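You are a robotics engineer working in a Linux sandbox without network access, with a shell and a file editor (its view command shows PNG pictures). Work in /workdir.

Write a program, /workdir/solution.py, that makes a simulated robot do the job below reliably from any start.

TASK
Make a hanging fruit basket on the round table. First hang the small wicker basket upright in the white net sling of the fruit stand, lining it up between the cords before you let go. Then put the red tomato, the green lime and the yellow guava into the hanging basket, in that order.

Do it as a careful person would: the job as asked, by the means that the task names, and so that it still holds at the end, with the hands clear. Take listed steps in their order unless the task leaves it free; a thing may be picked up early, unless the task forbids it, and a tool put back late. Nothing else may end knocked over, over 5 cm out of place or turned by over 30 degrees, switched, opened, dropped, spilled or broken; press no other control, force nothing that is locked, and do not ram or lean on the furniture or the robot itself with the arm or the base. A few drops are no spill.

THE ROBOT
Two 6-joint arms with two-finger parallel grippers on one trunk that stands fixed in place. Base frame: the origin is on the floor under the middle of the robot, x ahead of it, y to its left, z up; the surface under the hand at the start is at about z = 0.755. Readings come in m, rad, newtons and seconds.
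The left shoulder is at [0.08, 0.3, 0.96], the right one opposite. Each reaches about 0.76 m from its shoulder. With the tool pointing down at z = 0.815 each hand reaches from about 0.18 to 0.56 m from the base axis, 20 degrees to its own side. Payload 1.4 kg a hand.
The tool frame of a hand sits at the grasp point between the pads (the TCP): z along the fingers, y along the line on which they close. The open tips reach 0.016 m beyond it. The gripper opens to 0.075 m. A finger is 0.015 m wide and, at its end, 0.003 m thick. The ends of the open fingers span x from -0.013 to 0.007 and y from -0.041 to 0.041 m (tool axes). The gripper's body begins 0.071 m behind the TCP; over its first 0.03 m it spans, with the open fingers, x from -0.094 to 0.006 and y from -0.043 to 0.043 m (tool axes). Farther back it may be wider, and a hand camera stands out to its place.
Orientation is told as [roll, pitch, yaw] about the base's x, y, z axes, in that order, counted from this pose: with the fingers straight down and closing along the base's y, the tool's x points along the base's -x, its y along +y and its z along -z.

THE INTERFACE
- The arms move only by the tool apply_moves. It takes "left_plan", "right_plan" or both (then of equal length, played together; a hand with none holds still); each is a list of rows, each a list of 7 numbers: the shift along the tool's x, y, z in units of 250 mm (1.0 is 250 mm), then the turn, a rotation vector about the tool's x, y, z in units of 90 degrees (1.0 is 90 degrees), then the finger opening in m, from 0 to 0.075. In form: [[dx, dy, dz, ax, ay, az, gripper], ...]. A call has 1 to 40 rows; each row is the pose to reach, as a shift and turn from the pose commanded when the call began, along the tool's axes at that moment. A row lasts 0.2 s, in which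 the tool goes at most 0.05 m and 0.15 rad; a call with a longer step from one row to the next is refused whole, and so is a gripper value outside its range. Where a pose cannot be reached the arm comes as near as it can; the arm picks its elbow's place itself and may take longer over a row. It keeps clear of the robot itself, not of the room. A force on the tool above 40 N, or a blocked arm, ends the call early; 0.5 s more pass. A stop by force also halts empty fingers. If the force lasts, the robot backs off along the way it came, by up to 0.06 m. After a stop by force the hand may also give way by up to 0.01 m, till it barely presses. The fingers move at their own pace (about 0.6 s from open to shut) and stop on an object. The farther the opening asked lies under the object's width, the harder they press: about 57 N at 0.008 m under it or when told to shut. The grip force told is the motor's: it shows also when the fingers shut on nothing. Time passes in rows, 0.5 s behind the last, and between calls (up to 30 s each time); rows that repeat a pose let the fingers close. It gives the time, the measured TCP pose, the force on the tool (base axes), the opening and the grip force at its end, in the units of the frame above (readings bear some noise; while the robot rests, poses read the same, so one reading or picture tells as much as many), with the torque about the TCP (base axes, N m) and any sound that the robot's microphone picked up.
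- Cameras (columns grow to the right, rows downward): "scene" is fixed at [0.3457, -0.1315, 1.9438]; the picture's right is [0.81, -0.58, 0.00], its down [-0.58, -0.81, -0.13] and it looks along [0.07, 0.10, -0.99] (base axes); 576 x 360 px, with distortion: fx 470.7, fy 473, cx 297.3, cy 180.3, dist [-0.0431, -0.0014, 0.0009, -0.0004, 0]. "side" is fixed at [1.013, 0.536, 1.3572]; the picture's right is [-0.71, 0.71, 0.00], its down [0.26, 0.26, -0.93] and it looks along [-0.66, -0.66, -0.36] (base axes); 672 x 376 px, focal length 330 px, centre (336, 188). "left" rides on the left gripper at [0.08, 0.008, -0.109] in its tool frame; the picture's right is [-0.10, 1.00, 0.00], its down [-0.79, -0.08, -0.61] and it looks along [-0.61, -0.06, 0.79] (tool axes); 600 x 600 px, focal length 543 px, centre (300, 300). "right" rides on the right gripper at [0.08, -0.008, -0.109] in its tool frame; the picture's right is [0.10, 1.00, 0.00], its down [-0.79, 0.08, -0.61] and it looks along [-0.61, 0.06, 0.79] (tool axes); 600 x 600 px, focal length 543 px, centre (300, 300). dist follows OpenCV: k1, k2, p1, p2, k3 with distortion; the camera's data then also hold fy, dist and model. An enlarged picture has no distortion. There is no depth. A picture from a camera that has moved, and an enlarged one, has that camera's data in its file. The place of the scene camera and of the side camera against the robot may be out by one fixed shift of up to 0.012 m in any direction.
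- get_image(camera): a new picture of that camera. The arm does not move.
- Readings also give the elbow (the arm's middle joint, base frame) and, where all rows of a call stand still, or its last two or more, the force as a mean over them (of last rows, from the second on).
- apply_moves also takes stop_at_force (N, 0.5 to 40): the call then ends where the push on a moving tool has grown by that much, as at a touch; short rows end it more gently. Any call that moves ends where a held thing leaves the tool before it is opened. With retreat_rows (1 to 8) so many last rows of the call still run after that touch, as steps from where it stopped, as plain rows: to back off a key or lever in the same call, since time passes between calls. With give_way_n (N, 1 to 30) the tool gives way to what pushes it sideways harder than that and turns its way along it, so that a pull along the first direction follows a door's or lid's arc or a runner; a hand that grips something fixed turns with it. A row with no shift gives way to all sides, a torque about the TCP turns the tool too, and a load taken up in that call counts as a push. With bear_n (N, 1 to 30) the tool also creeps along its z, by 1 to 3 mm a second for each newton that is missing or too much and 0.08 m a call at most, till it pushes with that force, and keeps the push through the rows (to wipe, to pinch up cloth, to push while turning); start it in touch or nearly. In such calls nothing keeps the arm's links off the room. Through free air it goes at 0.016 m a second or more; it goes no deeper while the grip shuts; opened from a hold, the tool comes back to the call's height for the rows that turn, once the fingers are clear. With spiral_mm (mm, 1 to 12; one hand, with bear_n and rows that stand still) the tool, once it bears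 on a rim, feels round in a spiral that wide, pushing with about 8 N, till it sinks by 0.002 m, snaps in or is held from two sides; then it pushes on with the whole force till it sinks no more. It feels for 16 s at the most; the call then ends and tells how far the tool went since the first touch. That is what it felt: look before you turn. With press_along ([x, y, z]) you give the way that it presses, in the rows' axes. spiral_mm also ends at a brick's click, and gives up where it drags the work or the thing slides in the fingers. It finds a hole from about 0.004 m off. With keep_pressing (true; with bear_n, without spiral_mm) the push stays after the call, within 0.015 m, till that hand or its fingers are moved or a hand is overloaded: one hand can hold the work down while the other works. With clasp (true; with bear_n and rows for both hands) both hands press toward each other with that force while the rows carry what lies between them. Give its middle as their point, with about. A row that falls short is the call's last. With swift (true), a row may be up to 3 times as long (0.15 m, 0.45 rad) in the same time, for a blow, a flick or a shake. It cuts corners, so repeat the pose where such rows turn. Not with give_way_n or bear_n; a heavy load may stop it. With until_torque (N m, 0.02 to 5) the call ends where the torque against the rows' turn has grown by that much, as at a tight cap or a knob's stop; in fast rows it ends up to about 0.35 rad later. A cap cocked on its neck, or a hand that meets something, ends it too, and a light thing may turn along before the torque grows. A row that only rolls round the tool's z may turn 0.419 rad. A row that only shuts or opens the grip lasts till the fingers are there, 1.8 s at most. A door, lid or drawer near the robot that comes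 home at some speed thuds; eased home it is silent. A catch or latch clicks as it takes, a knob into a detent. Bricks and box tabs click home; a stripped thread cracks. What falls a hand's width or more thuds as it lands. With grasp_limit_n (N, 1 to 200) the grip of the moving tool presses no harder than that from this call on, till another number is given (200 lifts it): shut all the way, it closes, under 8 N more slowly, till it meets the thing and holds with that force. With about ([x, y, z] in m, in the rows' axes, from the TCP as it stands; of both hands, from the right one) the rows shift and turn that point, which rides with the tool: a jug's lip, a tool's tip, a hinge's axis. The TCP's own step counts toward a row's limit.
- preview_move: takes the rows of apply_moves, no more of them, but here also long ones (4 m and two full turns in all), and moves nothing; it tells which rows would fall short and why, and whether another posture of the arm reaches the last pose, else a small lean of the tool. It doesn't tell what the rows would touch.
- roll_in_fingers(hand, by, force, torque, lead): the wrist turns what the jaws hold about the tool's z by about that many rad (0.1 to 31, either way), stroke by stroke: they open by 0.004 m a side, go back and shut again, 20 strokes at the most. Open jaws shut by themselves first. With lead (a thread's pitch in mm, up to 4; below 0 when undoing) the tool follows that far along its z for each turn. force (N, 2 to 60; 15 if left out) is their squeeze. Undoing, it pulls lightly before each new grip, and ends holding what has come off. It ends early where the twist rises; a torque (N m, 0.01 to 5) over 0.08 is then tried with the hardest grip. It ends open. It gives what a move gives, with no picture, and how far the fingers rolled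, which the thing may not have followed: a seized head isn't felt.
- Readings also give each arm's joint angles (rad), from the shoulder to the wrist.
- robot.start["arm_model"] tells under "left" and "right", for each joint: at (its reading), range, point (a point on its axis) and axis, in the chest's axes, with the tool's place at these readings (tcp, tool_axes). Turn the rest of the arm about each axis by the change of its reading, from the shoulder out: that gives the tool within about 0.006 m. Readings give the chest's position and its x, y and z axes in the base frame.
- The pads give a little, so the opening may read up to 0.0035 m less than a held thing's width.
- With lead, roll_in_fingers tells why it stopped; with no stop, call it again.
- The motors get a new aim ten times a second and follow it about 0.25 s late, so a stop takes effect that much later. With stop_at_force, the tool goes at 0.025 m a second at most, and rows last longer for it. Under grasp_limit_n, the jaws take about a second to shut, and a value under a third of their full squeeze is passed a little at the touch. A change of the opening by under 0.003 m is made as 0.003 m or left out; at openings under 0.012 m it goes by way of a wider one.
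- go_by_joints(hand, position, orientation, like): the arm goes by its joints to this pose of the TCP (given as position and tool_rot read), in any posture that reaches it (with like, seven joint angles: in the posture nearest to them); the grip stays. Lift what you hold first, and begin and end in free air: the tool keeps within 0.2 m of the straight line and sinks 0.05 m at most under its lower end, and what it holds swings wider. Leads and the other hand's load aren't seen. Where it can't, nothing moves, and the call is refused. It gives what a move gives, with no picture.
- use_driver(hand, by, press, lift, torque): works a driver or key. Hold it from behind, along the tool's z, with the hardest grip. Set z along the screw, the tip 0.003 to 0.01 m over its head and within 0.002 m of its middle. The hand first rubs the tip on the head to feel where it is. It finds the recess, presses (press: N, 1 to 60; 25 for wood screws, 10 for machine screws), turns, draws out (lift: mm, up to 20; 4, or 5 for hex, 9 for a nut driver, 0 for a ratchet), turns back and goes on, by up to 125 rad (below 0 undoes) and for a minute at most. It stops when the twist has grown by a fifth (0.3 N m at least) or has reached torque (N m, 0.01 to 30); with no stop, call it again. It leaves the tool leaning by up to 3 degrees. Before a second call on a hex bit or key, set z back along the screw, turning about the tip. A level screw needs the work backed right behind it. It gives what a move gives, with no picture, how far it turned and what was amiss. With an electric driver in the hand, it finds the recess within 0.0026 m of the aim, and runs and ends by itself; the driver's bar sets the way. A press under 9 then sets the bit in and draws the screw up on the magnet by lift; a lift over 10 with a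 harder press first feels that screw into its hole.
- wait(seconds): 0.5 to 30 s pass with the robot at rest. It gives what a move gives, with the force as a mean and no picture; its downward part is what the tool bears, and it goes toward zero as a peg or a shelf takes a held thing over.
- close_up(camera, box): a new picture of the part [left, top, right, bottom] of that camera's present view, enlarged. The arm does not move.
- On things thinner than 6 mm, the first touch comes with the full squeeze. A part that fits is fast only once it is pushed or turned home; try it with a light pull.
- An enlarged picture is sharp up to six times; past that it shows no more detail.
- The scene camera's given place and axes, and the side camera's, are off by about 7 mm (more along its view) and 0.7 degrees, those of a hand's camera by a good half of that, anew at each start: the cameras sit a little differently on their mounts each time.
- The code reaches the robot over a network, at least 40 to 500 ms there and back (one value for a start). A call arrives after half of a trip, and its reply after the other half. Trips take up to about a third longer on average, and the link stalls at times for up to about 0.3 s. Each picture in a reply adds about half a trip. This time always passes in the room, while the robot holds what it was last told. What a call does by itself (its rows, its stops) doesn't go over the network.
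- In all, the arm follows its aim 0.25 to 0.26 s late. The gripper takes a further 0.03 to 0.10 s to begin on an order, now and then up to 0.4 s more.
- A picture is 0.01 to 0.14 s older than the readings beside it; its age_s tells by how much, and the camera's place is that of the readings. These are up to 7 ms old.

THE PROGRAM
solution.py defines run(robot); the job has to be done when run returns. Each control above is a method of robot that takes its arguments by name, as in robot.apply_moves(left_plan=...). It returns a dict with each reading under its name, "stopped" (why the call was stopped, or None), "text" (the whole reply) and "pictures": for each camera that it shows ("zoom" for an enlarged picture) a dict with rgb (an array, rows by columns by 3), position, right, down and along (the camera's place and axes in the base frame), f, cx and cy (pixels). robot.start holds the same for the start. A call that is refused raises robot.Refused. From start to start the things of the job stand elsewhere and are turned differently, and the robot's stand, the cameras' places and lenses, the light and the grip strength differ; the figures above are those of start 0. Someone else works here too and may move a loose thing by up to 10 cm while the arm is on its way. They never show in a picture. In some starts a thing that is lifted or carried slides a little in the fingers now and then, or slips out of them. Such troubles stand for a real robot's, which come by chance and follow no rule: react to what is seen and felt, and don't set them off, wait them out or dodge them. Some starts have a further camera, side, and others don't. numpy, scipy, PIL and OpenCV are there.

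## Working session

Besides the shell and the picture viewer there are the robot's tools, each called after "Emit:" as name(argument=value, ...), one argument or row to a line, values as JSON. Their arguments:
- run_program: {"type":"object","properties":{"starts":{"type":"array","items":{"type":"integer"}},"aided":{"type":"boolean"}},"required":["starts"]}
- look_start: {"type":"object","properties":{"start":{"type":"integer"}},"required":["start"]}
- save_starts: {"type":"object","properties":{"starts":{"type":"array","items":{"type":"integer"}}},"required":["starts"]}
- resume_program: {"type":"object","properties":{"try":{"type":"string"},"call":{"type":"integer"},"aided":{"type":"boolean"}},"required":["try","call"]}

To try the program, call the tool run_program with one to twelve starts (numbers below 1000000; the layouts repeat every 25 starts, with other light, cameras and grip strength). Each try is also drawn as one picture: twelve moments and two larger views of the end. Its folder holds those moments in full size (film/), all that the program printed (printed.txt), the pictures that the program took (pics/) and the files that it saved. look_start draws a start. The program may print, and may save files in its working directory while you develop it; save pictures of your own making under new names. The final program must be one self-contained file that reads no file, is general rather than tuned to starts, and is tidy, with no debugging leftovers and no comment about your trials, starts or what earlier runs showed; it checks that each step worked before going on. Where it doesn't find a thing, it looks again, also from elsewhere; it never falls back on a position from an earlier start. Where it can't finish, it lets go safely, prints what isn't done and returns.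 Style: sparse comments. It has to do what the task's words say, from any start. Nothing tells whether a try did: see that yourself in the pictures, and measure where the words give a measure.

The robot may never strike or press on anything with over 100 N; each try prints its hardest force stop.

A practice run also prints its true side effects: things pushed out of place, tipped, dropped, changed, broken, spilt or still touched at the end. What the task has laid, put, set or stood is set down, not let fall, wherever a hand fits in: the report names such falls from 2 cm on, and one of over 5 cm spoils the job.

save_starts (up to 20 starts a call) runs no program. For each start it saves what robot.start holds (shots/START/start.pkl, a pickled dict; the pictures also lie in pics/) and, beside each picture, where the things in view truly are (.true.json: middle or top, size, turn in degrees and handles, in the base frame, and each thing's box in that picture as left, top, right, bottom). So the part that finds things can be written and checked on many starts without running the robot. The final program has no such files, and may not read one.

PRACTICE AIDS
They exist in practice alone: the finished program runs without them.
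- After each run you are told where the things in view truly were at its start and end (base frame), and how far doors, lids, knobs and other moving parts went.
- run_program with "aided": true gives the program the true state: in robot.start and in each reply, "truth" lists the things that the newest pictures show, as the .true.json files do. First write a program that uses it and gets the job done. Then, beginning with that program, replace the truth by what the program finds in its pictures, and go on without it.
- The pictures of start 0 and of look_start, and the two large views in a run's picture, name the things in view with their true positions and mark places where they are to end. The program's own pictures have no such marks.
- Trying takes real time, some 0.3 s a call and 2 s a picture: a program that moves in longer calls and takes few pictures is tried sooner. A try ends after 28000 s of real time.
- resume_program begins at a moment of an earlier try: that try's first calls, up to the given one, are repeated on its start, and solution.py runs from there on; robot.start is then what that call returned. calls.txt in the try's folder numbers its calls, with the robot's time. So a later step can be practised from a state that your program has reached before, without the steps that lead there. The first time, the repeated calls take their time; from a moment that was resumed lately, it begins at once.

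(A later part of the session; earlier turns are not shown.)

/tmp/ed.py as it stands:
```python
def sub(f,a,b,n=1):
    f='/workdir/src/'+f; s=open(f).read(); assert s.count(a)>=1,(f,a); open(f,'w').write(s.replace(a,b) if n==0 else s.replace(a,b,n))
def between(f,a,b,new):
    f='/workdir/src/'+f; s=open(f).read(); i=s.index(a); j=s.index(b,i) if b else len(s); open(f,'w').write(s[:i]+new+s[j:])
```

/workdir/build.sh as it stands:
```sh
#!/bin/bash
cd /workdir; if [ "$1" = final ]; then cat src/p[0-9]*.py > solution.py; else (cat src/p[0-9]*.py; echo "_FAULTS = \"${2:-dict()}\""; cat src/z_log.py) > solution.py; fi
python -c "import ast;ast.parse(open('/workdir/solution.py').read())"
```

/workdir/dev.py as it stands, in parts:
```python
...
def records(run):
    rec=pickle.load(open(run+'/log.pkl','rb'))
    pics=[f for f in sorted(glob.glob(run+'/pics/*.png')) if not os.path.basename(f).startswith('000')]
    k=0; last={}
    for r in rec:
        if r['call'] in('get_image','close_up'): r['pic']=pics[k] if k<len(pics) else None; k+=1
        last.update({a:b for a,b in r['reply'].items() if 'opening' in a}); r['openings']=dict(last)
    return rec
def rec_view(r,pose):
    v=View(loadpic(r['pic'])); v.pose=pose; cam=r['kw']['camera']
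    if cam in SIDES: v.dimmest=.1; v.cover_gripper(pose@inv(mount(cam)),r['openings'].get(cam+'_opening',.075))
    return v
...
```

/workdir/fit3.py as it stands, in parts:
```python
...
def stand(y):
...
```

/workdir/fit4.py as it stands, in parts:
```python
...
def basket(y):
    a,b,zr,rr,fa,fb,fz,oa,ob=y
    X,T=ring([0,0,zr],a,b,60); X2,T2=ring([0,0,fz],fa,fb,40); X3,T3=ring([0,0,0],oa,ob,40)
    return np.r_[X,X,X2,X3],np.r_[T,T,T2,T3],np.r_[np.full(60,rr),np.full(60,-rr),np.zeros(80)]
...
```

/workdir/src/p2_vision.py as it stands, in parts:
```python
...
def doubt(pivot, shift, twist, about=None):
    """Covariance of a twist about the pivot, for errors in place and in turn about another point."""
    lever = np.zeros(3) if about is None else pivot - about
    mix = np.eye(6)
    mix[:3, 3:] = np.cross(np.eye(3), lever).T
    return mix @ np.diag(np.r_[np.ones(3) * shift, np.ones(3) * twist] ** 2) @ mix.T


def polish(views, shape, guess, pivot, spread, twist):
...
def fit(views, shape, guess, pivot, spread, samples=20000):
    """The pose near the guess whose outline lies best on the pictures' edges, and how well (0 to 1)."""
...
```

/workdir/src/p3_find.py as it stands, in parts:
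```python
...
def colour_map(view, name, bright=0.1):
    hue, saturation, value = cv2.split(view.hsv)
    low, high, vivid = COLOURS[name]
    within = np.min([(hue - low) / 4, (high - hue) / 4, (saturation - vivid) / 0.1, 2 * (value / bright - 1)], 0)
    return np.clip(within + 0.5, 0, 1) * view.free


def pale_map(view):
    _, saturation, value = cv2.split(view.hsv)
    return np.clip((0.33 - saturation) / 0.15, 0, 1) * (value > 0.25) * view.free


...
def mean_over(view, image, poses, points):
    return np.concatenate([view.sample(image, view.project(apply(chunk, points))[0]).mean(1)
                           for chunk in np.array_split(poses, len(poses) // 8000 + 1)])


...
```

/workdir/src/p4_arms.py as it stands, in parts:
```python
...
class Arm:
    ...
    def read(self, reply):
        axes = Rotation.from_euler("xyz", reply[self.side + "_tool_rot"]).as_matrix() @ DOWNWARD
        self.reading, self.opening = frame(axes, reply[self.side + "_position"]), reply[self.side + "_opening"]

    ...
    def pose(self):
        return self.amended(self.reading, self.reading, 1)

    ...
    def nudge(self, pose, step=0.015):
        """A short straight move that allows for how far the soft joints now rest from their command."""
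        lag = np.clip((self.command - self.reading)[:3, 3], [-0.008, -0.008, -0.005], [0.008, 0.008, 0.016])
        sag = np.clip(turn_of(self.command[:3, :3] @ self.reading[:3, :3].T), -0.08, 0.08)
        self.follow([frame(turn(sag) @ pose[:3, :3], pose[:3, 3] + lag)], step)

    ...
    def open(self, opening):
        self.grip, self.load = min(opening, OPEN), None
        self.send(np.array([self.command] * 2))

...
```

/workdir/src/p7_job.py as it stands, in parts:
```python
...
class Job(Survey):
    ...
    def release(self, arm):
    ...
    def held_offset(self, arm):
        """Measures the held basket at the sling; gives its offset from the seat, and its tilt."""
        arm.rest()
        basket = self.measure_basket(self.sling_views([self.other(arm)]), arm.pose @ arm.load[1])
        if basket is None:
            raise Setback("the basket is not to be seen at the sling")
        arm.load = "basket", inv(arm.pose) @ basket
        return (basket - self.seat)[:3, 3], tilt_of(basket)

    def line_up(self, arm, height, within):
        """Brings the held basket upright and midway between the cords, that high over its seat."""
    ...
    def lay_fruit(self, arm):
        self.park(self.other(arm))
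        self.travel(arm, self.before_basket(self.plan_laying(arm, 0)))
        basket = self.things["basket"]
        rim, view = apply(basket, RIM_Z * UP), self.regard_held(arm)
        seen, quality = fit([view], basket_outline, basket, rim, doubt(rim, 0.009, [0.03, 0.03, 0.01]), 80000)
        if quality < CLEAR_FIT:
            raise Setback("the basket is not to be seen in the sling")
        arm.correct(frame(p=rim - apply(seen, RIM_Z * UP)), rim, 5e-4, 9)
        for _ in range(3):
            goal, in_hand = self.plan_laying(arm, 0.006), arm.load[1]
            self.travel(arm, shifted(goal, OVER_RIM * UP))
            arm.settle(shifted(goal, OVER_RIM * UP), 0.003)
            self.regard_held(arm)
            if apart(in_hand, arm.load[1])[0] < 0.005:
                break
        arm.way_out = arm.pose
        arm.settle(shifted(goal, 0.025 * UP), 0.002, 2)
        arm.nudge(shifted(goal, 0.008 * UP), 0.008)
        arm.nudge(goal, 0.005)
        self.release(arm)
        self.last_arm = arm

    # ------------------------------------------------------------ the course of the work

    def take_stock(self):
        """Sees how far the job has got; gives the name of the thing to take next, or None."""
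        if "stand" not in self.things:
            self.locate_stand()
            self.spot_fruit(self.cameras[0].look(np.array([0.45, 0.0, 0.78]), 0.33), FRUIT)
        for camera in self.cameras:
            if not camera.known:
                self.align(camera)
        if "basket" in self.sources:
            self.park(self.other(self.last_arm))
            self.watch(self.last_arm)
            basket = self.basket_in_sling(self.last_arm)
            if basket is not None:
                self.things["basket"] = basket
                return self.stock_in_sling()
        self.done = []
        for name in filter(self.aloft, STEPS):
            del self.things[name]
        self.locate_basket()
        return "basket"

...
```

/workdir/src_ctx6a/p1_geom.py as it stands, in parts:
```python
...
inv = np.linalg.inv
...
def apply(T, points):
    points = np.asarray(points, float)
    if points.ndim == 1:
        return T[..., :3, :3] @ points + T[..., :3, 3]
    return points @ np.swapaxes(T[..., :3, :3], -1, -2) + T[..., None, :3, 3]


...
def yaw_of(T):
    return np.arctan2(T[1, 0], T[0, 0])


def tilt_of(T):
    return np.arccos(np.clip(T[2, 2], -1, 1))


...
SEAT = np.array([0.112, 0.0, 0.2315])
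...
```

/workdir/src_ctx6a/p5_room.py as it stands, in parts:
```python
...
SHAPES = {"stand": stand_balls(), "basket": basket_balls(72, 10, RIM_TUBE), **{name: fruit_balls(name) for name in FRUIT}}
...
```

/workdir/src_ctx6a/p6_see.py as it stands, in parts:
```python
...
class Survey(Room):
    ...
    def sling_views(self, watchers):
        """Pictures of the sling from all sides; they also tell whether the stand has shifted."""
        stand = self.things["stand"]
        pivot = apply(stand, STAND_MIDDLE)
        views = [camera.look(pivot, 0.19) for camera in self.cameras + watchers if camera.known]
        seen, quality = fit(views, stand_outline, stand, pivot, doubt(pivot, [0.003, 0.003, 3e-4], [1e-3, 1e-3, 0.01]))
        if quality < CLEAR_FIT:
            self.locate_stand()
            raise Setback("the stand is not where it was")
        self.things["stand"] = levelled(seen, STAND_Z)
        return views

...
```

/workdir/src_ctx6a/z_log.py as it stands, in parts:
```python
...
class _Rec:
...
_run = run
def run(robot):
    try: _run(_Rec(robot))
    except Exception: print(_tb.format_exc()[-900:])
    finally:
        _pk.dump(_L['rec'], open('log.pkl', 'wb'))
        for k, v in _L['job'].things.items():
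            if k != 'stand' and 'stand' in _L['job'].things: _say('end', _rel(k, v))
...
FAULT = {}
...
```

```bash
cd /workdir && grep -E "bias|measured|RELEASE|close|open |SETBACK|STOP|fit baske 1" runs/027_start112/log.txt | cut -c1-150 | sed -n 1,62p; echo; grep -E "measured|RELEASE|close|SETBACK|STOP" runs/027_start23/log.txt | cut -c1-150 | head -30
```

```text
[4 0s]  fit baske 1 q 0.31 d [-2.  -0.4  0.1] [0. 0. 0.] scene
[6 10s]  bias left by [ -8.4  -1.6 -24.8] [-0.5  1.   0.3  1.8  0.9  1.6] [  0.5 -11.8   0.7]
[8 14s]  bias right by [-7.7 -3.4 12.9] [ 0.1 -0.7 -0.3 -0.3  0.9 -0.3] [-8.9 -9.4  1.2]
[10 19s]  fit baske 1 q 0.36 d [ 0.7 -0.3 -4.5] [ 0.9  0.2 -0.1] left
[12 22s]  fit baske 1 q 0.32 d [ 0.4  1.3 -0.6] [-0.2  0.1  0. ] left
[15 29s] close left opening 0.0106 tcp [ 325.1 -257.5   36.7] head -23 pitch 58
[16 31s] SETBACK injected
[18 31s] measured basket [ 308.1 -184.4   72.7] tilt 1.6 | true [ 310.9 -186.7   70. ] tilt 1 yaw -48.0
[18 31s] SETBACK injected
[20 31s] measured basket [ 307.9 -185.1   73.4] tilt 1.7 | true [ 310.2 -187.4   70. ] tilt 1 yaw -48.0
[20 31s] SETBACK injected
[22 31s] measured basket [ 307.7 -185.5   73.7] tilt 1.7 | true [ 310.2 -187.4   70. ] tilt 1 yaw -48.0
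[27 46s] RELEASE basket [245.8  54.6  33.8] tilt 0.6 | true [248.7  50.9  30. ] tilt 0 yaw -93.0
[28 49s] open left opening 0.0403 tcp [211.7 -10.2  36.6] head -68 pitch 58
[31 55s]  bias right by [-0.3 -1.   0.3] [ 0.  -0.7 -0.3 -0.3  0.9 -0.3] [ -9.1 -10.    1.4]
[34 55s] measured basket [ 99.5   1.4 310.8] tilt 11.9 | true [248.   50.2  30. ] tilt 0 yaw -93.0
[38 66s]  fit baske 1 q 0.21 d [-5.8 -1.  -9.4] [-0.7  2.  -0.1] left
[40 71s]  fit baske 1 q 0.21 d [ 0.6  3.  -0.7] [0.  0.1 0.1] left
[44 79s] close left opening 0.0 tcp [149.1 -54.1 322.4] head -10 pitch 61
[45 80s] open left opening 0.0501 tcp [148.9 -55.2 321.4] head -10 pitch 61
[45 80s] SETBACK the fingers missed the basket
[47 84s] open left opening 0.075 tcp [182.8 -42.  367.3] head -9 pitch 60
[49 89s]  bias right by [-0.3 -0.2  0.1] [-0.  -0.7 -0.3 -0.2  1.  -0.3] [ -9.3 -10.3   1.4]
[52 89s] measured basket [102.    3.4 310.7] tilt 11.5 | true [248.   50.2  30. ] tilt 0 yaw -93.0
[56 100s]  fit baske 1 q 0.21 d [-2.3 -1.6 -8.7] [-1.4  2.  -0. ] left
[59 105s]  fit baske 1 q 0.27 d [ 0.6  2.6 -1. ] [0.3 0.  0.1] left
[64 114s] close left opening 0.0 tcp [151.7 -54.3 319.2] head -9 pitch 60
[65 116s] open left opening 0.0499 tcp [151.7 -54.1 319.2] head -9 pitch 60
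[65 116s] SETBACK the fingers missed the basket
[67 120s] open left opening 0.0749 tcp [181.6 -42.6 370.9] head -9 pitch 60
[69 125s]  bias right by [ 0.  -0.2  0.1] [-0.  -0.7 -0.3 -0.2  1.  -0.3] [ -9.3 -10.5   1.4]
[72 125s] measured basket [100.8   7.1 308.9] tilt 12.3 | true [248.   50.2  30. ] tilt 0 yaw -93.0
[76 135s]  fit baske 1 q 0.21 d [-3.1 -6.6 -8.9] [-1.5  2.  -0.5] left
[79 141s]  fit baske 1 q 0.22 d [ 1.   4.  -0.5] [0.4 0.2 0.2] left
[83 149s] close left opening 0.0 tcp [145.6 -47.8 320. ] head -10 pitch 61
[84 150s] open left opening 0.0496 tcp [145.7 -48.5 319.5] head -10 pitch 61
[84 150s] SETBACK the fingers missed the basket
[86 154s] open left opening 0.0746 tcp [174.1 -34.7 369.4] head -9 pitch 60
[88 159s]  bias right by [ 0.  -0.1  0. ] [-0.1 -0.7 -0.3 -0.2  1.  -0.3] [ -9.3 -10.6   1.3]
[91 159s] measured basket [ 96.1  17.3 307.7] tilt 11.6 | true [248.   50.2  30. ] tilt 0 yaw -93.0
[92 159s]  fit baske 1 q 0.34 d [ 0.3 -1.4  0.2] [0. 0. 0.] scene
[94 168s]  fit baske 1 q 0.33 d [4.5 1.2 5.5] [ 0.2  0.1 -0.3] right
[97 174s]  fit baske 1 q 0.29 d [ 1.2 -0.1  1.5] [-0.1  0.1  0. ] right
[101 182s] close right opening 0.0102 tcp [316.2  63.3  44.1] head 59 pitch 52
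[108 197s]  bias left by [-0.3  0.   0.3] [-0.6  0.9  0.3  1.9  1.   1.6] [  0.5 -12.1   0.5]
[112 200s] measured basket [114.4   4.7 314.6] tilt 2.8 | true [114.3   7.1 312. ] tilt 2 yaw -59.0
[118 208s] measured basket [110.4  -0.6 299.4] tilt 1.4 | true [110.8   0.7 297. ] tilt 1 yaw -59.0
[124 216s] measured basket [111.6   3.4 276.3] tilt 1.1 | true [112.9   2.8 275. ] tilt 1 yaw -59.0
[129 223s] measured basket [110.7   1.4 278.1] tilt 0.7 | true [111.5   0.  277. ] tilt 1 yaw -59.0
[134 230s] measured basket [112.1  -2.5 269.2] tilt 0.3 | true [113.6  -3.5 268. ] tilt 1 yaw -59.0
[136 235s] RELEASE basket [111.9   8.9 267.6] tilt 0.1 | true [115.7   7.1 266. ] tilt 1 yaw -59.0
[137 237s] open right opening 0.0402 tcp [159.   59.6 278.1] head 98 pitch 50
[140 245s]  bias left by [ 1.7  0.9 -0.6] [-0.6  0.9  0.3  1.8  1.3  2. ] [  0.7 -11.9  -0.3]
[143 245s] measured basket [113.6   1.8 263.6] tilt 5.9 | true [115.    2.1 262. ] tilt 6 yaw -57.0
[148 260s]  bias right by [-3.1  2.4 -3.1] [ 0.  -0.1 -0.4 -0.7  1.  -0.2] [-12.8 -10.    1.8]
[151 263s]  bias right by [-0.2 -0.  -1.1] [ 0.1 -0.1 -0.4 -0.7  1.  -0.2] [-13.  -10.    1.6]
[155 272s] close right opening 0.0458 tcp [213.3 185.   20.3] head 97 pitch 20
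[158 283s]  fit baske 1 q 0.30 d [1.9 2.5 0.9] [-0.5 -0.2  0. ] right
[158 283s]  bias right by [-1.9 -2.5 -0.9] [-0.2 -0.1 -0.5 -0.2  1.  -0.3] [-13.5 -10.3   1. ]
[166 296s] RELEASE tomato [119.4 -26.6 271.4] yaw 90 | true [121.4 -25.5 271. ] tilt 33 yaw 88.0
[167 299s] open right opening 0.0558 tcp [117.6 -21.  267.4] head 81 pitch 51
[170 304s]  bias right by [2.5 0.4 3.5] [-0.2  0.  -0.6 -0.6  1.1 -0.4] [-14.2 -10.1   1.8]

[15 25s] close left opening 0.0098 tcp [ 381.6 -240.9   37.1] head -8 pitch 58
[16 27s] SETBACK injected
[18 27s] measured basket [ 343.6 -180.4   76.1] tilt 0.7 | true [ 344.8 -176.8   73. ] tilt 1 yaw -54.0
[18 27s] SETBACK injected
[20 27s] measured basket [ 343.4 -181.    76.4] tilt 0.8 | true [ 344.8 -176.8   73. ] tilt 1 yaw -54.0
[20 27s] SETBACK injected
[22 27s] measured basket [ 343.3 -181.    76.5] tilt 0.8 | true [ 344.8 -176.8   73. ] tilt 1 yaw -54.0
[26 38s] RELEASE basket [222.1 -94.7  33.2] tilt 1.1 | true [226.8 -91.2  30. ] tilt 1 yaw -70.0
[33 45s] measured basket [101.3  -0.3 257.6] tilt 11.3 | true [226.  -90.5  30. ] tilt 0 yaw -70.0
[42 62s] close left opening 0.0076 tcp [ 242.  -166.7   36.3] head -32 pitch 58
[51 74s] measured basket [125.4   3.9 324.3] tilt 1.1 | true [127.8   3.5 322. ] tilt 1 yaw -55.0
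[57 81s] measured basket [112.7  -0.7 293.3] tilt 0.1 | true [112.9  -1.4 290. ] tilt 0 yaw -55.0
[63 88s] measured basket [111.9  -1.3 276.3] tilt 0.5 | true [112.2  -0.7 273. ] tilt 1 yaw -55.0
[68 94s] measured basket [110.9  -1.  267.7] tilt 0.4 | true [110.8  -0.7 265. ] tilt 1 yaw -55.0
[70 98s] RELEASE basket [110.7   5.5 269.1] tilt 0.6 | true [111.5   2.8 266. ] tilt 1 yaw -54.0
[77 106s] measured basket [112.8   1.1 264.1] tilt 3.0 | true [112.9  -0.9 261. ] tilt 4 yaw -52.0
[88 126s] close right opening 0.0444 tcp [308.5 193.3  18.8] head 150 pitch 20
[99 150s] RELEASE tomato [105.2 -28.2 276. ] yaw 63 | true [103.9 -33.3 274. ] tilt 37 yaw 57.0
[106 157s] measured basket [113.8   1.  264.3] tilt 3.2 | true [112.9  -0.9 261. ] tilt 4 yaw -52.0
[116 176s] close right opening 0.0447 tcp [348.7 -27.3  20. ] head 52 pitch 20
[117 178s] SETBACK injected
[117 178s] SETBACK injected
[117 178s] SETBACK injected
[122 186s] RELEASE lime [252.8 124.9  22.1] yaw -45 | true [250.9 125.4  23. ] tilt 1 yaw -56.0
[129 193s] measured basket [113.3   1.2 263.6] tilt 3.2 | true [112.9  -0.9 261. ] tilt 4 yaw -52.0
[140 214s] close right opening 0.04 tcp [251.7 123.6  17. ] head -38 pitch 20
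[150 234s] RELEASE lime [135.6  -9.2 267.9] yaw -13 | true [139.7  -4.2 268. ] tilt 33 yaw -23.0
[157 240s] measured basket [113.7   0.7 264.3] tilt 3.3 | true [112.9  -0.9 261. ] tilt 4 yaw -52.0
[168 261s] close right opening 0.0431 tcp [276.7  25.   19.1] head -22 pitch 20
[179 283s] RELEASE guava [121.    3.8 290.8] yaw -128 | true [120.9  13.8 287. ] tilt 34 yaw 7.0
```

View /workdir/runs/027_start112/film.png

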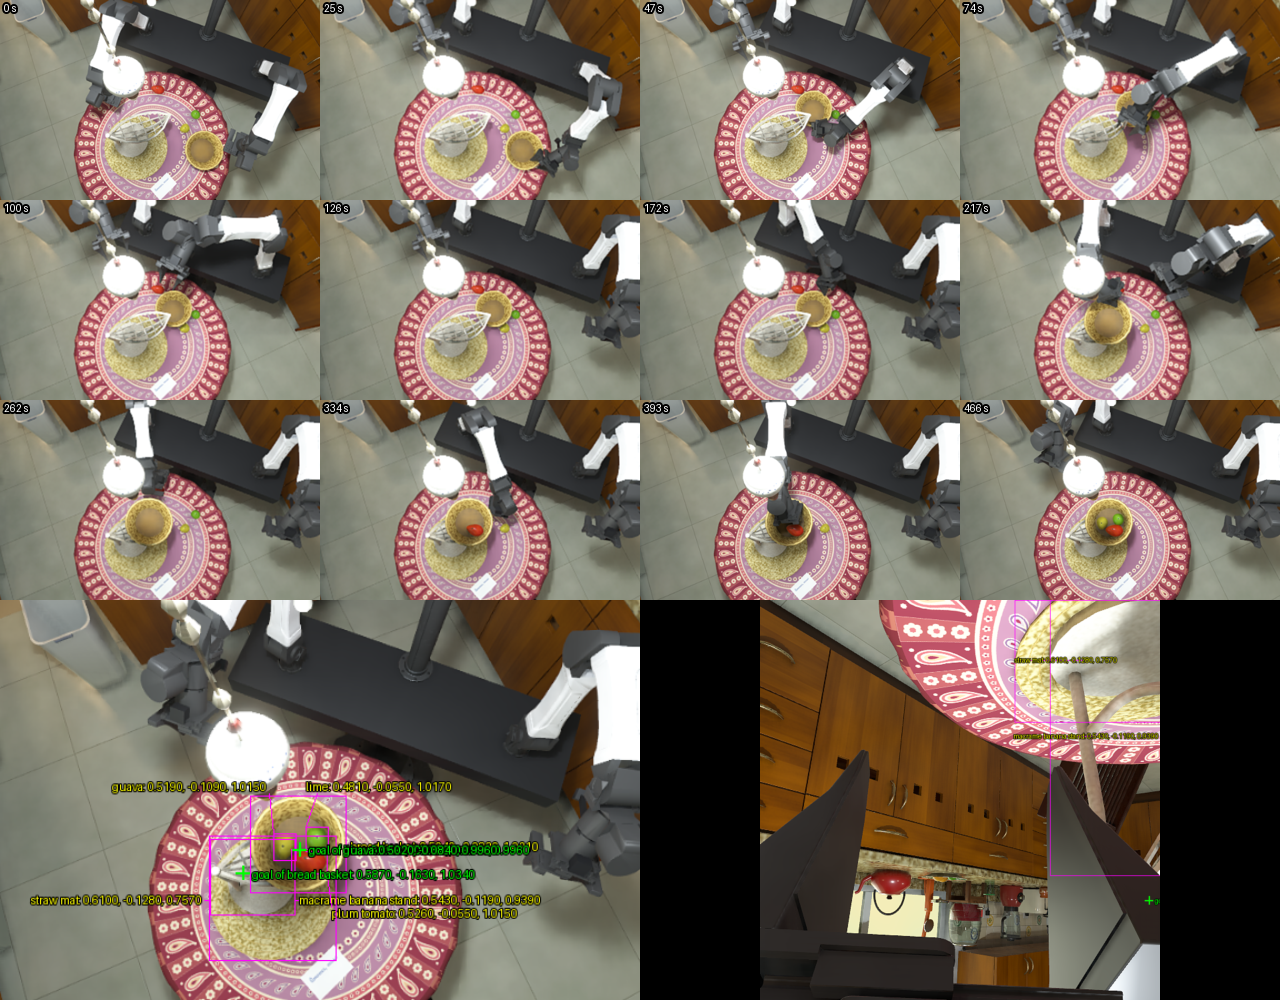

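```bash
cd /workdir && cat > /tmp/a.py <<'E'
exec(open('dev.py').read())
runs=[r for r in sorted(glob.glob('runs/01[89]*')+glob.glob('runs/02*')) if os.path.exists(r+'/log.pkl')]
ims=[];lab=[]
for run in runs:
    rec=records(run); cnt=0
    for i,r in enumerate(rec):
        if 'basket_in_sling' not in r['stack']: continue
        fs=[f for f in r.get('fits',[]) if f[0]=='basket_outline']
        if not fs: continue
        f=max(fs,key=lambda f:f[5][1]); n=len(f[1]); pose,q=f[5]
        views=[rec_view(rec[i-n+1+k],f[1][k]) for k in range(n)]
        wall=SHAPES['basket'][:,:3]
        col=[mean_over(v,colour_map(v,'basket'),pose[None],wall)[0] for v in views]
        pale=[mean_over(v,pale_map(v),pose[None],wall)[0] for v in views]
        qs=[polish([v],basket_outline,pose,pose[:3,3],doubt(pose[:3,3],.001,.003),np.zeros(6))[2] for v in views]
        tz=r['truth'].get('basket',{}).get('centre',[0,0,0])[2]
        cnt+=1
        if cnt<=1 or q<.29 or cnt==4: print(run[5:],r['n'],'q %.2f'%q,'tilt %.0f'%np.degrees(tilt_of(pose)),'col',np.round(col,2),'pale',np.round(pale,2),'qs',np.round(qs,2),'tz',tz)
E
python -c "import sys; sys.path.insert(0,'.'); exec(open('/tmp/a.py').read())"
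```

```text
025_start13 52 q 0.36 tilt 1 col [0.92 1.   0.95] pale [0.   0.   0.01] qs [0.35 0.38 0.37] tz 1.021
025_start13 125 q 0.36 tilt 2 col [0.86 0.96 0.86] pale [0.   0.   0.01] qs [0.34 0.4  0.38] tz 1.021
025_start22 52 q 0.38 tilt 1 col [0.91 0.77 0.82] pale [0.01 0.08 0.07] qs [0.38 0.42 0.35] tz 1.02
025_start22 109 q 0.33 tilt 0 col [0.91 0.76 0.81] pale [0.01 0.09 0.07] qs [0.37 0.37 0.32] tz 1.02
025_start29 50 q 0.34 tilt 1 col [0.61 0.92 0.92] pale [0. 0. 0.] qs [0.36 0.34 0.37] tz 1.021
025_start29 112 q 0.33 tilt 2 col [0.59 0.92 0.93] pale [0. 0. 0.] qs [0.38 0.33 0.31] tz 1.021
026_start109 50 q 0.35 tilt 1 col [0.82 0.99 0.91] pale [0.   0.   0.02] qs [0.35 0.41 0.29] tz 0
026_start109 132 q 0.34 tilt 1 col [0.74 0.91 0.91] pale [0.01 0.   0.02] qs [0.34 0.43 0.26] tz 0
026_start112 49 q 0.35 tilt 1 col [0.95 0.97 0.88] pale [0.   0.   0.04] qs [0.32 0.37 0.39] tz 0
026_start112 94 q 0.36 tilt 1 col [0.93 0.97 0.86] pale [0.   0.   0.04] qs [0.33 0.37 0.4 ] tz 0
026_start114 49 q 0.38 tilt 2 col [0.9  0.91 0.92] pale [0.   0.04 0.02] qs [0.37 0.4  0.4 ] tz 0
026_start114 135 q 0.36 tilt 5 col [0.85 0.81 0.92] pale [0.   0.04 0.01] qs [0.35 0.4  0.37] tz 0
026_start116 64 q 0.38 tilt 4 col [0.77 0.96 0.75] pale [0.07 0.   0.1 ] qs [0.35 0.43 0.37] tz 0
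026_start116 146 q 0.36 tilt 4 col [0.75 0.93 0.71] pale [0.07 0.   0.1 ] qs [0.34 0.42 0.35] tz 0
026_start117 48 q 0.34 tilt 0 col [0.89 0.93 0.91] pale [0.   0.   0.02] qs [0.29 0.39 0.34] tz 0
026_start117 133 q 0.32 tilt 5 col [0.8  0.91 0.9 ] pale [0.   0.   0.02] qs [0.27 0.39 0.3 ] tz 0
026_start120 55 q 0.30 tilt 0 col [0.97 0.88 0.98] pale [0.   0.05 0.  ] qs [0.24 0.36 0.31] tz 0
026_start120 138 q 0.32 tilt 1 col [0.89 0.8  0.96] pale [0.   0.05 0.01] qs [0.26 0.39 0.31] tz 0
027_start112 34 q 0.26 tilt 12 col [0.09 0.94 0.55] pale [0.75 0.01 0.35] qs [0.28 0.34 0.18] tz 0.789
027_start112 52 q 0.28 tilt 12 col [0.09 0.95 0.52] pale [0.76 0.   0.39] qs [0.26 0.42 0.18] tz 0.789
027_start112 72 q 0.25 tilt 12 col [0.09 0.96 0.5 ] pale [0.77 0.   0.41] qs [0.27 0.33 0.18] tz 0.789
027_start112 91 q 0.29 tilt 12 col [0.12 0.94 0.49] pale [0.68 0.01 0.39] qs [0.27 0.36 0.16] tz 0.789
027_start23 33 q 0.22 tilt 11 col [0.4  0.11 0.02] pale [0.35 0.24 0.57] qs [0.26 0.19 0.21] tz 0.789
027_start23 129 q 0.34 tilt 3 col [0.93 0.86 0.87] pale [0.   0.02 0.03] qs [0.31 0.33 0.39] tz 1.02
```

```bash
cd /workdir && cat > /tmp/a.py <<'E'
exec(open('/tmp/ed.py').read())
sub('p6_see.py','''        if basket is not None:
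            wall = SHAPES["basket"][:, :3]
            if max(mean_over(view, colour_map(view, "basket"), basket[None], wall)[0] for view in (views[0], views[-1])) > 0.5:
                return basket
        return None
''','''        if basket is None:
            return None
        wall = SHAPES["basket"][:, :3]
        wicker = [mean_over(view, colour_map(view, "basket") - pale_map(view), basket[None], wall) for view in views]
        return basket if np.mean(wicker) > 0.4 else None
''')
sub('p7_job.py','''        arm.nudge(goal, 0.005)
        self.release(arm)

    def recover''','''        arm.nudge(goal, 0.005)
        del self.sources[name]
        self.release(arm)

    def recover''')
E
python /tmp/a.py && ./build.sh dev "dict(askew=[0,.028,0],slip_tomato=1)"
```

```text
(no output)
```

Emit:
run_program(
  starts=[21,24],
  aided=true,
)

```text
start 21: the program ran to its end; ended at 245 s after 159 calls; force stops 0; side effects: none; picture: runs/028_start21/film.png
truly, at the start (base frame, m): bread basket middle [0.581, 0.202, 0.789], turned 45.0 degrees; macrame banana stand middle [0.578, -0.083, 0.939], turned 135.0 degrees; plum tomato middle [0.351, -0.076, 0.778], turned 69.0 degrees; lime middle [0.486, 0.088, 0.777], turned 55.0 degrees; guava middle [0.373, 0.042, 0.777], turned -124.0 degrees; straw mat middle [0.646, -0.093, 0.757], turned 135.0 degrees; shopping note middle [0.766, 0.102, 0.755], its own corners [[0.831, 0.11, 0.755], [0.731, 0.157, 0.755], [0.702, 0.093, 0.755], [0.801, 0.047, 0.756]], 100% lying open
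truly, at the end (base frame, m): bread basket middle [0.537, -0.054, 1.021], turned 47.0 degrees; macrame banana stand middle [0.574, -0.088, 0.939], turned 138.0 degrees; plum tomato middle [0.562, -0.037, 1.016], turned 2.0 degrees; lime middle [0.502, -0.032, 1.014], turned 92.0 degrees; guava middle [0.549, -0.092, 1.017], turned 157.0 degrees
truly, parts that move: fan pull chain slides from 0 (shut) to 18 (open) mm: -0 at the start, -0 to -0 on the way, -0 at the end
Setback: the tomato slipped from the fingers.
The basket hangs in the sling with all three fruit in it.

start 24: the program ran to its end; ended at 229 s after 160 calls; force stops 0; side effects: none; picture: runs/028_start24/film.png
truly, at the start (base frame, m): bread basket middle [0.566, 0.221, 0.789], turned -131.0 degrees; macrame banana stand middle [0.578, -0.083, 0.939], turned 135.0 degrees; plum tomato middle [0.303, -0.07, 0.778], turned -93.0 degrees; lime middle [0.456, 0.098, 0.777], turned 81.0 degrees; guava middle [0.36, 0.049, 0.777], turned 12.0 degrees; straw mat middle [0.646, -0.093, 0.757], turned 135.0 degrees; shopping note middle [0.766, 0.102, 0.755], its own corners [[0.831, 0.11, 0.755], [0.731, 0.157, 0.755], [0.702, 0.093, 0.755], [0.801, 0.047, 0.756]], 100% lying open
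truly, at the end (base frame, m): bread basket middle [0.538, -0.045, 1.019], turned -119.0 degrees; macrame banana stand middle [0.577, -0.084, 0.939], turned 136.0 degrees; plum tomato middle [0.578, -0.038, 1.015], turned -102.0 degrees; lime middle [0.545, -0.083, 1.009], turned 89.0 degrees; guava middle [0.53, -0.02, 1.017], turned -9.0 degrees
truly, parts that move: fan pull chain slides from 0 (shut) to 18 (open) mm: -0 at the start, -0 to -0 on the way, -0 at the end
Setback: the tomato slipped from the fingers.
The basket hangs in the sling with all three fruit in it.
```

```bash
cd /workdir && for s in 21 24; do grep -E "measured|RELEASE|close|SETBACK|STOP" runs/028_start$s/log.txt | cut -c1-150 | head -24; echo; done
```

```text
[15 25s] close left opening 0.0106 tcp [ 294.6 -273.4   38.2] head -16 pitch 58
[25 37s] measured basket [116.6   1.8 321.1] tilt 3.6 | true [119.3   2.1 322. ] tilt 4 yaw 46.0
[31 44s] measured basket [112.3   4.4 301.9] tilt 0.4 | true [113.6   3.5 299. ] tilt 1 yaw 45.0
[36 49s] measured basket [111.8   0.1 280.7] tilt 0.4 | true [112.9  -0.  278. ] tilt 1 yaw 46.0
[41 55s] measured basket [110.2  -0.8 262.1] tilt 1.2 | true [112.2  -0.7 262. ] tilt 1 yaw 46.0
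[43 60s] RELEASE basket [108.3  12.5 262.9] tilt 0.8 | true [112.2  -0.5 263. ] tilt 1 yaw 48.0
[50 68s] measured basket [108.3   6.5 262.3] tilt 2.1 | true [112.2  -0.5 262. ] tilt 2 yaw 47.0
[60 85s] close right opening 0.0457 tcp [228.2 149.2  21.2] head 67 pitch 30
[63 90s] SETBACK the tomato slipped from the fingers
[68 94s] measured basket [108.2   4.8 261.5] tilt 1.5 | true [112.2  -0.5 262. ] tilt 2 yaw 47.0
[78 112s] close right opening 0.0451 tcp [225.8 152.8  18.5] head 75 pitch 30
[89 133s] RELEASE tomato [106.9 -16.7 269.7] yaw 2 | true [107.7 -19.4 272. ] tilt 24 yaw -3.0
[96 139s] measured basket [110.    6.2 267.8] tilt 2.0 | true [112.2  -0.5 262. ] tilt 2 yaw 47.0
[108 161s] close right opening 0.0449 tcp [249.2 -61.2  22.4] head 7 pitch 30
[119 182s] RELEASE lime [140.   11.6 293.3] yaw 80 | true [142.1   2.2 286. ] tilt 21 yaw 76.0
[126 189s] measured basket [108.5   4.7 263.5] tilt 2.5 | true [112.2  -0.5 262. ] tilt 2 yaw 47.0
[137 208s] close right opening 0.0433 tcp [297.2  50.   21.5] head 60 pitch 20
[150 232s] RELEASE guava [ 95.3  18.3 286.9] yaw -82 | true [100.1  11.5 286. ] tilt 32 yaw -140.0
[157 238s] measured basket [108.4   3.7 262.4] tilt 2.4 | true [112.2  -0.5 262. ] tilt 2 yaw 47.0

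[19 27s] close left opening 0.0098 tcp [ 324.  -278.5   38.6] head -15 pitch 58
[29 38s] measured basket [118.9   4.3 320.5] tilt 3.2 | true [119.3   4.9 319. ] tilt 3 yaw -126.0
[35 44s] measured basket [111.7   4.5 298.7] tilt 0.4 | true [112.2   4.9 297. ] tilt 0 yaw -127.0
[41 50s] measured basket [111.9   0.5 273. ] tilt 0.7 | true [112.2   0.7 271. ] tilt 1 yaw -127.0
[46 55s] measured basket [111.    0.3 270.8] tilt 0.5 | true [111.5  -0.  269. ] tilt 1 yaw -127.0
[48 59s] RELEASE basket [112.  13. 269.] tilt 1.4 | true [113.7   5.5 267. ] tilt 2 yaw -126.0
[55 66s] measured basket [117.    0.6 263.1] tilt 6.3 | true [117.1  -1.  261. ] tilt 7 yaw -119.0
[66 84s] close right opening 0.0438 tcp [266.1 182.   18.5] head 90 pitch 20
[69 88s] SETBACK the tomato slipped from the fingers
[74 91s] measured basket [117.1  -0.1 262.7] tilt 6.5 | true [117.1  -1.  261. ] tilt 7 yaw -119.0
[84 108s] close right opening 0.0456 tcp [263.3 185.   19.4] head 90 pitch 20
[95 130s] RELEASE tomato [113.7 -26.9 269.9] yaw -96 | true [111.1 -22.1 269. ] tilt 30 yaw -121.0
[102 135s] measured basket [117.1  -0.3 262.6] tilt 6.5 | true [117.1  -1.  260. ] tilt 7 yaw -119.0
[112 154s] close right opening 0.0442 tcp [277.1 -39.2  19.2] head 30 pitch 20
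[123 175s] RELEASE lime [ 91.4  15.  292.1] yaw -49 | true [ 89.1  13.7 289. ] tilt 32 yaw 99.0
[130 181s] measured basket [117.1  -0.6 262.7] tilt 6.5 | true [117.1  -1.  260. ] tilt 7 yaw -119.0
[140 197s] close right opening 0.0428 tcp [312.6  57.6  20.8] head 23 pitch 20
[151 217s] RELEASE guava [138.3 -10.  266.1] yaw -142 | true [140.5  -2.1 266. ] tilt 31 yaw -12.0
[158 223s] measured basket [117.1  -0.6 262.2] tilt 6.6 | true [117.1  -1.  260. ] tilt 7 yaw -119.0
```

```bash
cd /workdir && grep -E "fit stand|bias|RELEASE" runs/028_start21/log.txt | cut -c1-150 | sed -n 8,34p
```

```text
[18 26s]  fit stand 2 q 0.35 d [-0.2  0.1  0. ] [ 0.  -0.  -0.1] side
[21 34s]  fit stand 1 q 0.31 d [-0.2 -0.1 -0.1] [ 0.1  0.1 -0. ] right
[21 34s]  bias right by [0.2 0.1 0.1] [ 1.  -0.5 -0.1 -0.9  0.4 -1.6] [-5.2 11.6 -0.8]
[25 37s]  fit stand 3 q 0.27 d [-0.1  0.   0. ] [0. 0. 0.] right
[31 44s]  fit stand 3 q 0.27 d [0.1 0.  0. ] [ 0. -0. -0.] right
[36 49s]  fit stand 3 q 0.25 d [-0.5 -0.2  0. ] [ 0.  -0.   0.1] right
[41 55s]  fit stand 3 q 0.26 d [0.2 0.1 0. ] [ 0. -0.  0.] right
[43 60s] RELEASE basket [108.3  12.5 262.9] tilt 0.8 | true [112.2  -0.5 263. ] tilt 1 yaw 48.0
[47 68s]  fit stand 1 q 0.24 d [ 0.5 -0.2  0.7] [-0.  -0.1  0. ] right
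[47 68s]  bias right by [-0.5  0.2 -0.6] [ 1.  -0.4 -0.1 -0.8  0.4 -1.6] [-5.2 11.7 -0.7]
[50 68s]  fit stand 3 q 0.23 d [-2.1 -0.9  0. ] [-0.  0.  0.] right
[54 76s]  bias right by [-0.9 -3.   1.2] [ 1.  -0.6  0.1 -0.9  0.4 -1.5] [-4.7 11.4 -0.1]
[56 78s]  bias right by [ 0.5 -1.1  0.2] [ 1.  -0.6  0.2 -0.8  0.4 -1.6] [-4.4 11.3 -0.1]
[65 94s]  fit stand 1 q 0.24 d [ 1.6 -1.8 -0.6] [-0.2 -0.1 -0.1] right
[65 94s]  bias right by [-1.6  1.8  0.7] [ 1.  -0.7  0.1 -0.7  0.6 -1.5] [-4.4 11.5 -0.2]
[68 94s]  fit stand 3 q 0.23 d [-0.9 -0.5  0. ] [-0.   0.   0.3] right
[72 102s]  bias right by [ 0.2 -2.4  0.3] [ 0.9 -0.8  0.3 -0.6  0.5 -1.5] [-3.9 11.3 -0.1]
[74 104s]  bias right by [-0.1 -0.2 -0.2] [ 0.9 -0.8  0.3 -0.6  0.5 -1.5] [-3.9 11.2 -0.2]
[81 121s]  bias right by [-0.2 -1.1 -6.2] [ 0.4 -0.6  0.4 -0.2  1.  -2. ] [-3.9 13.8 -0.6]
[89 133s] RELEASE tomato [106.9 -16.7 269.7] yaw 2 | true [107.7 -19.4 272. ] tilt 24 yaw -3.0
[93 139s]  fit stand 1 q 0.24 d [-5.5 -0.6 -8.4] [ 0.2  1.3 -0.2] right
[93 139s]  bias right by [5.3 0.7 8.5] [-0.1 -0.4  0.1 -0.9  1.3 -2.8] [-5.4 16.4  1.7]
[96 139s]  fit stand 3 q 0.24 d [-0.5 -0.5  0. ] [-0.   0.   0.3] right
[100 150s]  bias right by [ -0.6  -5.1 -11.6] [-0.6  0.4  0.  -0.9  1.6 -3.3] [-8.6 18.3  1.8]
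[103 152s]  bias right by [-0.5  0.7 -3.3] [-0.6  0.5 -0.  -0.9  1.6 -3.3] [-9.  18.5  1.3]
[111 172s]  bias right by [-4.2 -2.2  7.7] [-0.7  0.2 -0.4 -0.7  1.8 -3.3] [-12.7  16.4   3.2]
[119 182s] RELEASE lime [140.   11.6 293.3] yaw 80 | true [142.1   2.2 286. ] tilt 21 yaw 76.0
```

```bash
cd /workdir && cat > /tmp/a.py <<'E'
exec(open('dev.py').read())
runs=['runs/028_start21','runs/028_start24','runs/026_start117','runs/026_start120','runs/026_start116','runs/027_start112','runs/025_start29']
for run in runs:
    rec=records(run); k=0
    for i,r in enumerate(rec):
        if 'sling_views' not in r['stack']: continue
        fs=[f for f in r.get('fits',[]) if f[0]=='stand_outline']
        if not fs: continue
        k+=1
        if k%3: continue
        f=fs[0]; n=len(f[1]); guess,pivot=f[2],f[3]
        views=[rec_view(rec[i-n+1+j],f[1][j]) for j in range(n)]
        out=[]
        for vs in (views,views[:-1],views[:1]):
            seen,q=fit(vs,stand_outline,guess,pivot,doubt(pivot,[.006,.006,3e-4],[1e-3,1e-3,.035],guess[:3,3]))
            out.append('%d: q%.2f %s %.1f'%(len(vs),q,np.round((apply(seen@inv(guess),apply(guess,SEAT))-apply(guess,SEAT))[:2]*1e3,1),np.degrees(yaw_of(seen@inv(guess)))))
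        print(run[5:],r['n'],'old q%.2f'%f[5][1],' | '.join(out))
E
python -c "import sys; sys.path.insert(0,'.'); exec(open('/tmp/a.py').read())"
```

```text
028_start21 31 old q0.27 3: q0.27 [0.1 0. ] -0.0 | 2: q0.26 [0. 0.] -0.0 | 1: q0.24 [ 2.4 -4.6] 1.0
028_start21 50 old q0.23 3: q0.26 [-7.  -6.6] 3.1 | 2: q0.27 [-6.9 -6.6] 3.1 | 1: q0.24 [-9.3 -7. ] 2.1
028_start21 126 old q0.26 3: q0.26 [-0.2 -0.5] 0.3 | 2: q0.26 [-2.9 -4.3] 2.3 | 1: q0.25 [-5.7 -4.4] 1.2
028_start24 35 old q0.30 3: q0.30 [0.2 0.2] -0.1 | 2: q0.29 [0.7 0.5] -0.3 | 1: q0.22 [ 2.4 -2.1] 0.1
028_start24 55 old q0.28 3: q0.28 [-0.1 -0.2] -0.0 | 2: q0.28 [ 0.  -0.8] 0.0 | 1: q0.23 [ 0.5 -1.2] -0.0
028_start24 130 old q0.29 3: q0.29 [-0.  -0.2] -0.0 | 2: q0.30 [ 0.  -0.4] 0.1 | 1: q0.26 [ 0.3 -1.2] 0.2
026_start117 31 old q0.28 3: q0.28 [ 0.2 -0. ] 0.1 | 2: q0.27 [0.3 0.2] 0.0 | 1: q0.22 [-0.6 -2.6] 1.2
026_start117 48 old q0.25 3: q0.25 [0.3 0.3] -0.2 | 2: q0.25 [1.4 1.3] -0.7 | 1: q0.22 [ 0.4 -1.5] 0.5
026_start117 133 old q0.27 3: q0.28 [-0.  0.] -0.0 | 2: q0.27 [-0.   0.1] -0.0 | 1: q0.26 [ 0.5 -1.3] 0.4
026_start120 32 old q0.28 3: q0.28 [-0.1  0. ] -0.1 | 2: q0.27 [-0.2 -0.2] 0.2 | 1: q0.23 [-3.2 -2.4] 1.8
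026_start120 48 old q0.26 3: q0.26 [-0.2 -0.2] 0.1 | 2: q0.27 [-0.1 -0.8] 0.5 | 1: q0.22 [-4.3 -3.4] 2.4
026_start120 112 old q0.27 3: q0.27 [-0.1 -0.3] 0.2 | 2: q0.27 [ 0.1 -0.5] 0.4 | 1: q0.23 [-0.3  0.2] 0.2
026_start116 46 old q0.31 3: q0.31 [-0.2 -0.2] 0.0 | 2: q0.31 [ 0.2 -0. ] -0.2 | 1: q0.27 [-0.4 -1.1] 0.5
026_start116 64 old q0.27 3: q0.28 [0.7 0.4] -0.2 | 2: q0.29 [1.8 0.9] -0.6 | 1: q0.25 [0.6 0.3] -0.1
026_start116 146 old q0.30 3: q0.30 [1.4 0.5] -0.5 | 2: q0.31 [0.9 0.5] -0.4 | 1: q0.28 [-3.4 -3.6] 2.1
027_start112 72 old q0.36 3: q0.36 [0.1 0. ] -0.1 | 2: q0.37 [0.2 0. ] -0.1 | 1: q0.36 [ 0.5 -0.1] -0.2
027_start112 112 old q0.30 3: q0.30 [0.3 0.3] -0.2 | 2: q0.31 [0.3 0.3] -0.1 | 1: q0.26 [-2.5 -3. ] 1.8
027_start112 129 old q0.27 3: q0.27 [0.3 0.6] -0.1 | 2: q0.28 [0.3 0.6] 0.1 | 1: q0.24 [1.  0.1] -0.2
027_start112 173 old q0.28 3: q0.28 [0.1 0. ] -0.1 | 2: q0.29 [0.2 0.2] -0.1 | 1: q0.26 [3.  1.5] -1.6
027_start112 252 old q0.30 3: q0.30 [-0.  0.] -0.0 | 2: q0.30 [0.2 0.1] -0.1 | 1: q0.29 [ 0.9 -0.1] -0.3
025_start29 31 old q0.28 3: q0.28 [-0.1 -0.1] 0.1 | 2: q0.28 [-0.8 -1.3] 0.6 | 1: q0.23 [-1.4 -2.8] 1.3
025_start29 50 old q0.26 3: q0.26 [-0.2 -0.4] 0.2 | 2: q0.26 [-0.7 -1.4] 0.6 | 1: q0.23 [-0.6 -2.1] 0.8
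025_start29 112 old q0.25 3: q0.25 [-0.1 -0.3] 0.0 | 2: q0.26 [-0.8 -1.5] 0.6 | 1: q0.23 [-0.6 -2. ] 0.7
025_start29 151 old q0.25 3: q0.25 [-0.3 -0.6] 0.3 | 2: q0.26 [-0.7 -1.1] 0.6 | 1: q0.23 [-0.4 -1.5] 0.7
```

```bash
cd /workdir && cat > /tmp/a.py <<'E'
exec(open('/tmp/ed.py').read())
sub('p6_see.py','''        seen, quality = fit(views, stand_outline, stand, pivot, doubt(pivot, [0.003, 0.003, 3e-4], [1e-3, 1e-3, 0.01]))
''','''        spread = len(views) ** 2 * doubt(pivot, [0.002, 0.002, 1e-4], [4e-4, 4e-4, 0.01], stand[:3, 3])
        seen, quality = fit(views, stand_outline, stand, pivot, spread)
''')
E
python /tmp/a.py; for s in $(seq 0 39); do ls shots/$s/pics | grep -q side || echo -n "$s "; done; echo; awk 'length>120' src/p*.py | wc -l; python -m pyflakes solution.py 2>&1 | head
```

```text
19
python3.13: No module named pyflakes
```

```bash
cd /workdir && python - <<'E'
import pickle,numpy as np
for s in range(0,40):
    st=pickle.load(open(f'shots/{s}/start.pkl','rb')); p=st['pictures']
    print(s,sorted(p),np.round(p['side']['position'],2) if 'side' in p else None, np.round(p['scene']['position'],2)) if s%3==0 or 'side' not in p else None
E
```

```text
0 ['left', 'right', 'scene', 'side'] [1.01 0.54 1.36] [ 0.35 -0.13  1.94]
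3 ['left', 'right', 'scene', 'side'] [ 1.45 -0.64  1.37] [ 0.27 -0.21  1.91]
6 ['left', 'right', 'scene', 'side'] [1.24 0.27 1.21] [ 0.34 -0.22  1.9 ]
9 ['left', 'right', 'scene', 'side'] [ 1.28 -0.01  1.36] [ 0.2  -0.02  1.92]
12 ['left', 'right', 'scene', 'side'] [ 1.2  -0.34  1.27] [0.18 0.05 1.9 ]
15 ['left', 'right', 'scene', 'side'] [ 1.31 -0.04  1.26] [0.27 0.18 1.93]
18 ['left', 'right', 'scene', 'side'] [1.14 0.42 1.38] [0.22 0.01 1.92]
21 ['left', 'right', 'scene', 'side'] [ 1.1  -0.57  1.24] [ 0.18 -0.01  1.9 ]
24 ['left', 'right', 'scene', 'side'] [1.52 0.51 1.36] [0.39 0.1  1.95]
27 ['left', 'right', 'scene', 'side'] [1.28 0.03 1.36] [0.25 0.16 1.91]
30 ['left', 'right', 'scene', 'side'] [ 1.19 -0.15  1.37] [ 0.19 -0.12  1.9 ]
33 ['left', 'right', 'scene', 'side'] [0.88 0.63 1.37] [0.09 0.07 1.89]
36 ['left', 'right', 'scene', 'side'] [1.11 0.47 1.42] [ 0.31 -0.18  1.9 ]
39 ['left', 'right', 'scene', 'side'] [1.52 0.43 1.5 ] [0.16 0.13 1.87]
```

```bash
cd /workdir && grep -n "len(views) \*\* 2" src/p6_see.py && python - <<'E'
f='/workdir/src/z_log.py'; s=open(f).read()
if 'noside' not in s:
    s=s.replace("def run(robot):\n    try: _run(_Rec(robot))","def run(robot):\n    if FAULT.get('noside'): robot.start['pictures'].pop('side', None)\n    try: _run(_Rec(robot))")
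    open(f,'w').write(s)
E
awk 'length>120 {print FILENAME": "FNR": "$0}' src/p*.py
```

```text
89:        spread = len(views) ** 2 * doubt(pivot, [0.002, 0.002, 1e-4], [4e-4, 4e-4, 0.01], stand[:3, 3])
src/p3_find.py: 50:         sides = [np.clip(pixels + sign * pixel * radii[:, None] * across + 0.5, 0, view.size - 1).astype(int) for sign in (1, -1)]
src/p3_find.py: 86:     outer, inner = (np.log(view.sample(view.rgb, pixels + sign * 0.035 * spokes + sign * 0.7 * unit(spokes)) + 15) for sign in (1, -1))
src/p3_find.py: 98:     return view.ray((pixels + 1.2 * unit(spokes))[at][shown[at]]), np.clip(4 * coloured - 1.6, 0, 1) * np.clip(2.5 * edge[at][shown[at]], 0, 1)
src/p4_arms.py: 40:     places = np.stack(np.broadcast_arrays(mount, shoulder, shoulder + UPPER_ARM * in_plane(lift), fore_end, wrist, wrist), -2)
src/p4_arms.py: 149:             rows = np.c_[steps[:, :3, 3] / 0.25, turn_of(steps[:, :3, :3]) / (np.pi / 2), np.full(len(steps), self.grip)]
src/p4_arms.py: 225:         reply = self.robot.close_up(camera=self.name, box=np.round(np.r_[pixel - half, pixel + half]).astype(int).tolist())
src/p5_room.py: 21: SHAPES = {"stand": stand_balls(), "basket": basket_balls(72, 10, RIM_TUBE), **{name: fruit_balls(name) for name in FRUIT}}
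src/p5_room.py: 67:             result[reachable] = np.min([0.015 + margin] + [value + allowed.get(name, 0) for name, value in gaps.items()], 0)
src/p5_room.py: 86:             safe = (room > np.minimum(room[:, [0, -1]].min(1, keepdims=True) - 0.004, 0.015)).all() and strides.max() < 0.6
src/p6_see.py: 129:                 seen, quality = fit([view], basket_outline, guess, pivot, camera.doubt(pivot) + doubt(pivot, [0.007, 0.007, 0.002], 0.01))
src/p6_see.py: 138:             view.cover(apply(self.things["basket"], np.vstack([ring(RIM_R + RIM_TUBE, RIM_Z, 24), ring(FOOT_R, 0, 24)])), 2)
src/p7_job.py: 18:     return frame(np.c_[np.cross(outward, along), outward, along], [RIM_R - 0.0015, 0, RIM_Z] + 0.037 * np.cos(slant) * down)
src/p7_job.py: 219:         others = np.vstack([placed(inv(basket) @ self.things[each], SHAPES[each]) for each in inside] + [balls([[1, 0, 0]], 0)])
src/p7_job.py: 225:         on_wall = FLOOR_Z + ((norm(fruit[..., :2], axis=-1) - FLOOR_R) * np.cos(WALL_LEAN) + radius + 0.003) / np.sin(WALL_LEAN)
src/p7_job.py: 228:         room = self.clearance(arm, poses, arm.opening + PLAY, basket=0.006, stand=-0.002, **{each: 0.014 for each in inside})
src/p7_job.py: 234:             free = np.minimum(norm(fruit[:, :, None, :2] - spots, axis=-1).min(1), norm(others[:, None, :2] - spots, axis=-1).min(0))
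src/p7_job.py: 247:             options = np.vstack([kept, np.repeat(kept, 30, 0) + spread * (high - low) * random.standard_normal((1200, 6))]).clip(low, high)
src/p7_job.py: 300:             self.spot_fruit(self.cameras[0].look(np.array([0.45, 0.0, 0.78]), 0.33), [name for name in FRUIT if name not in shown])
src/p7_job.py: 384:     print(f"Not done: {', '.join(missing)}." if missing else "The basket hangs in the sling with all three fruit in it.")
```

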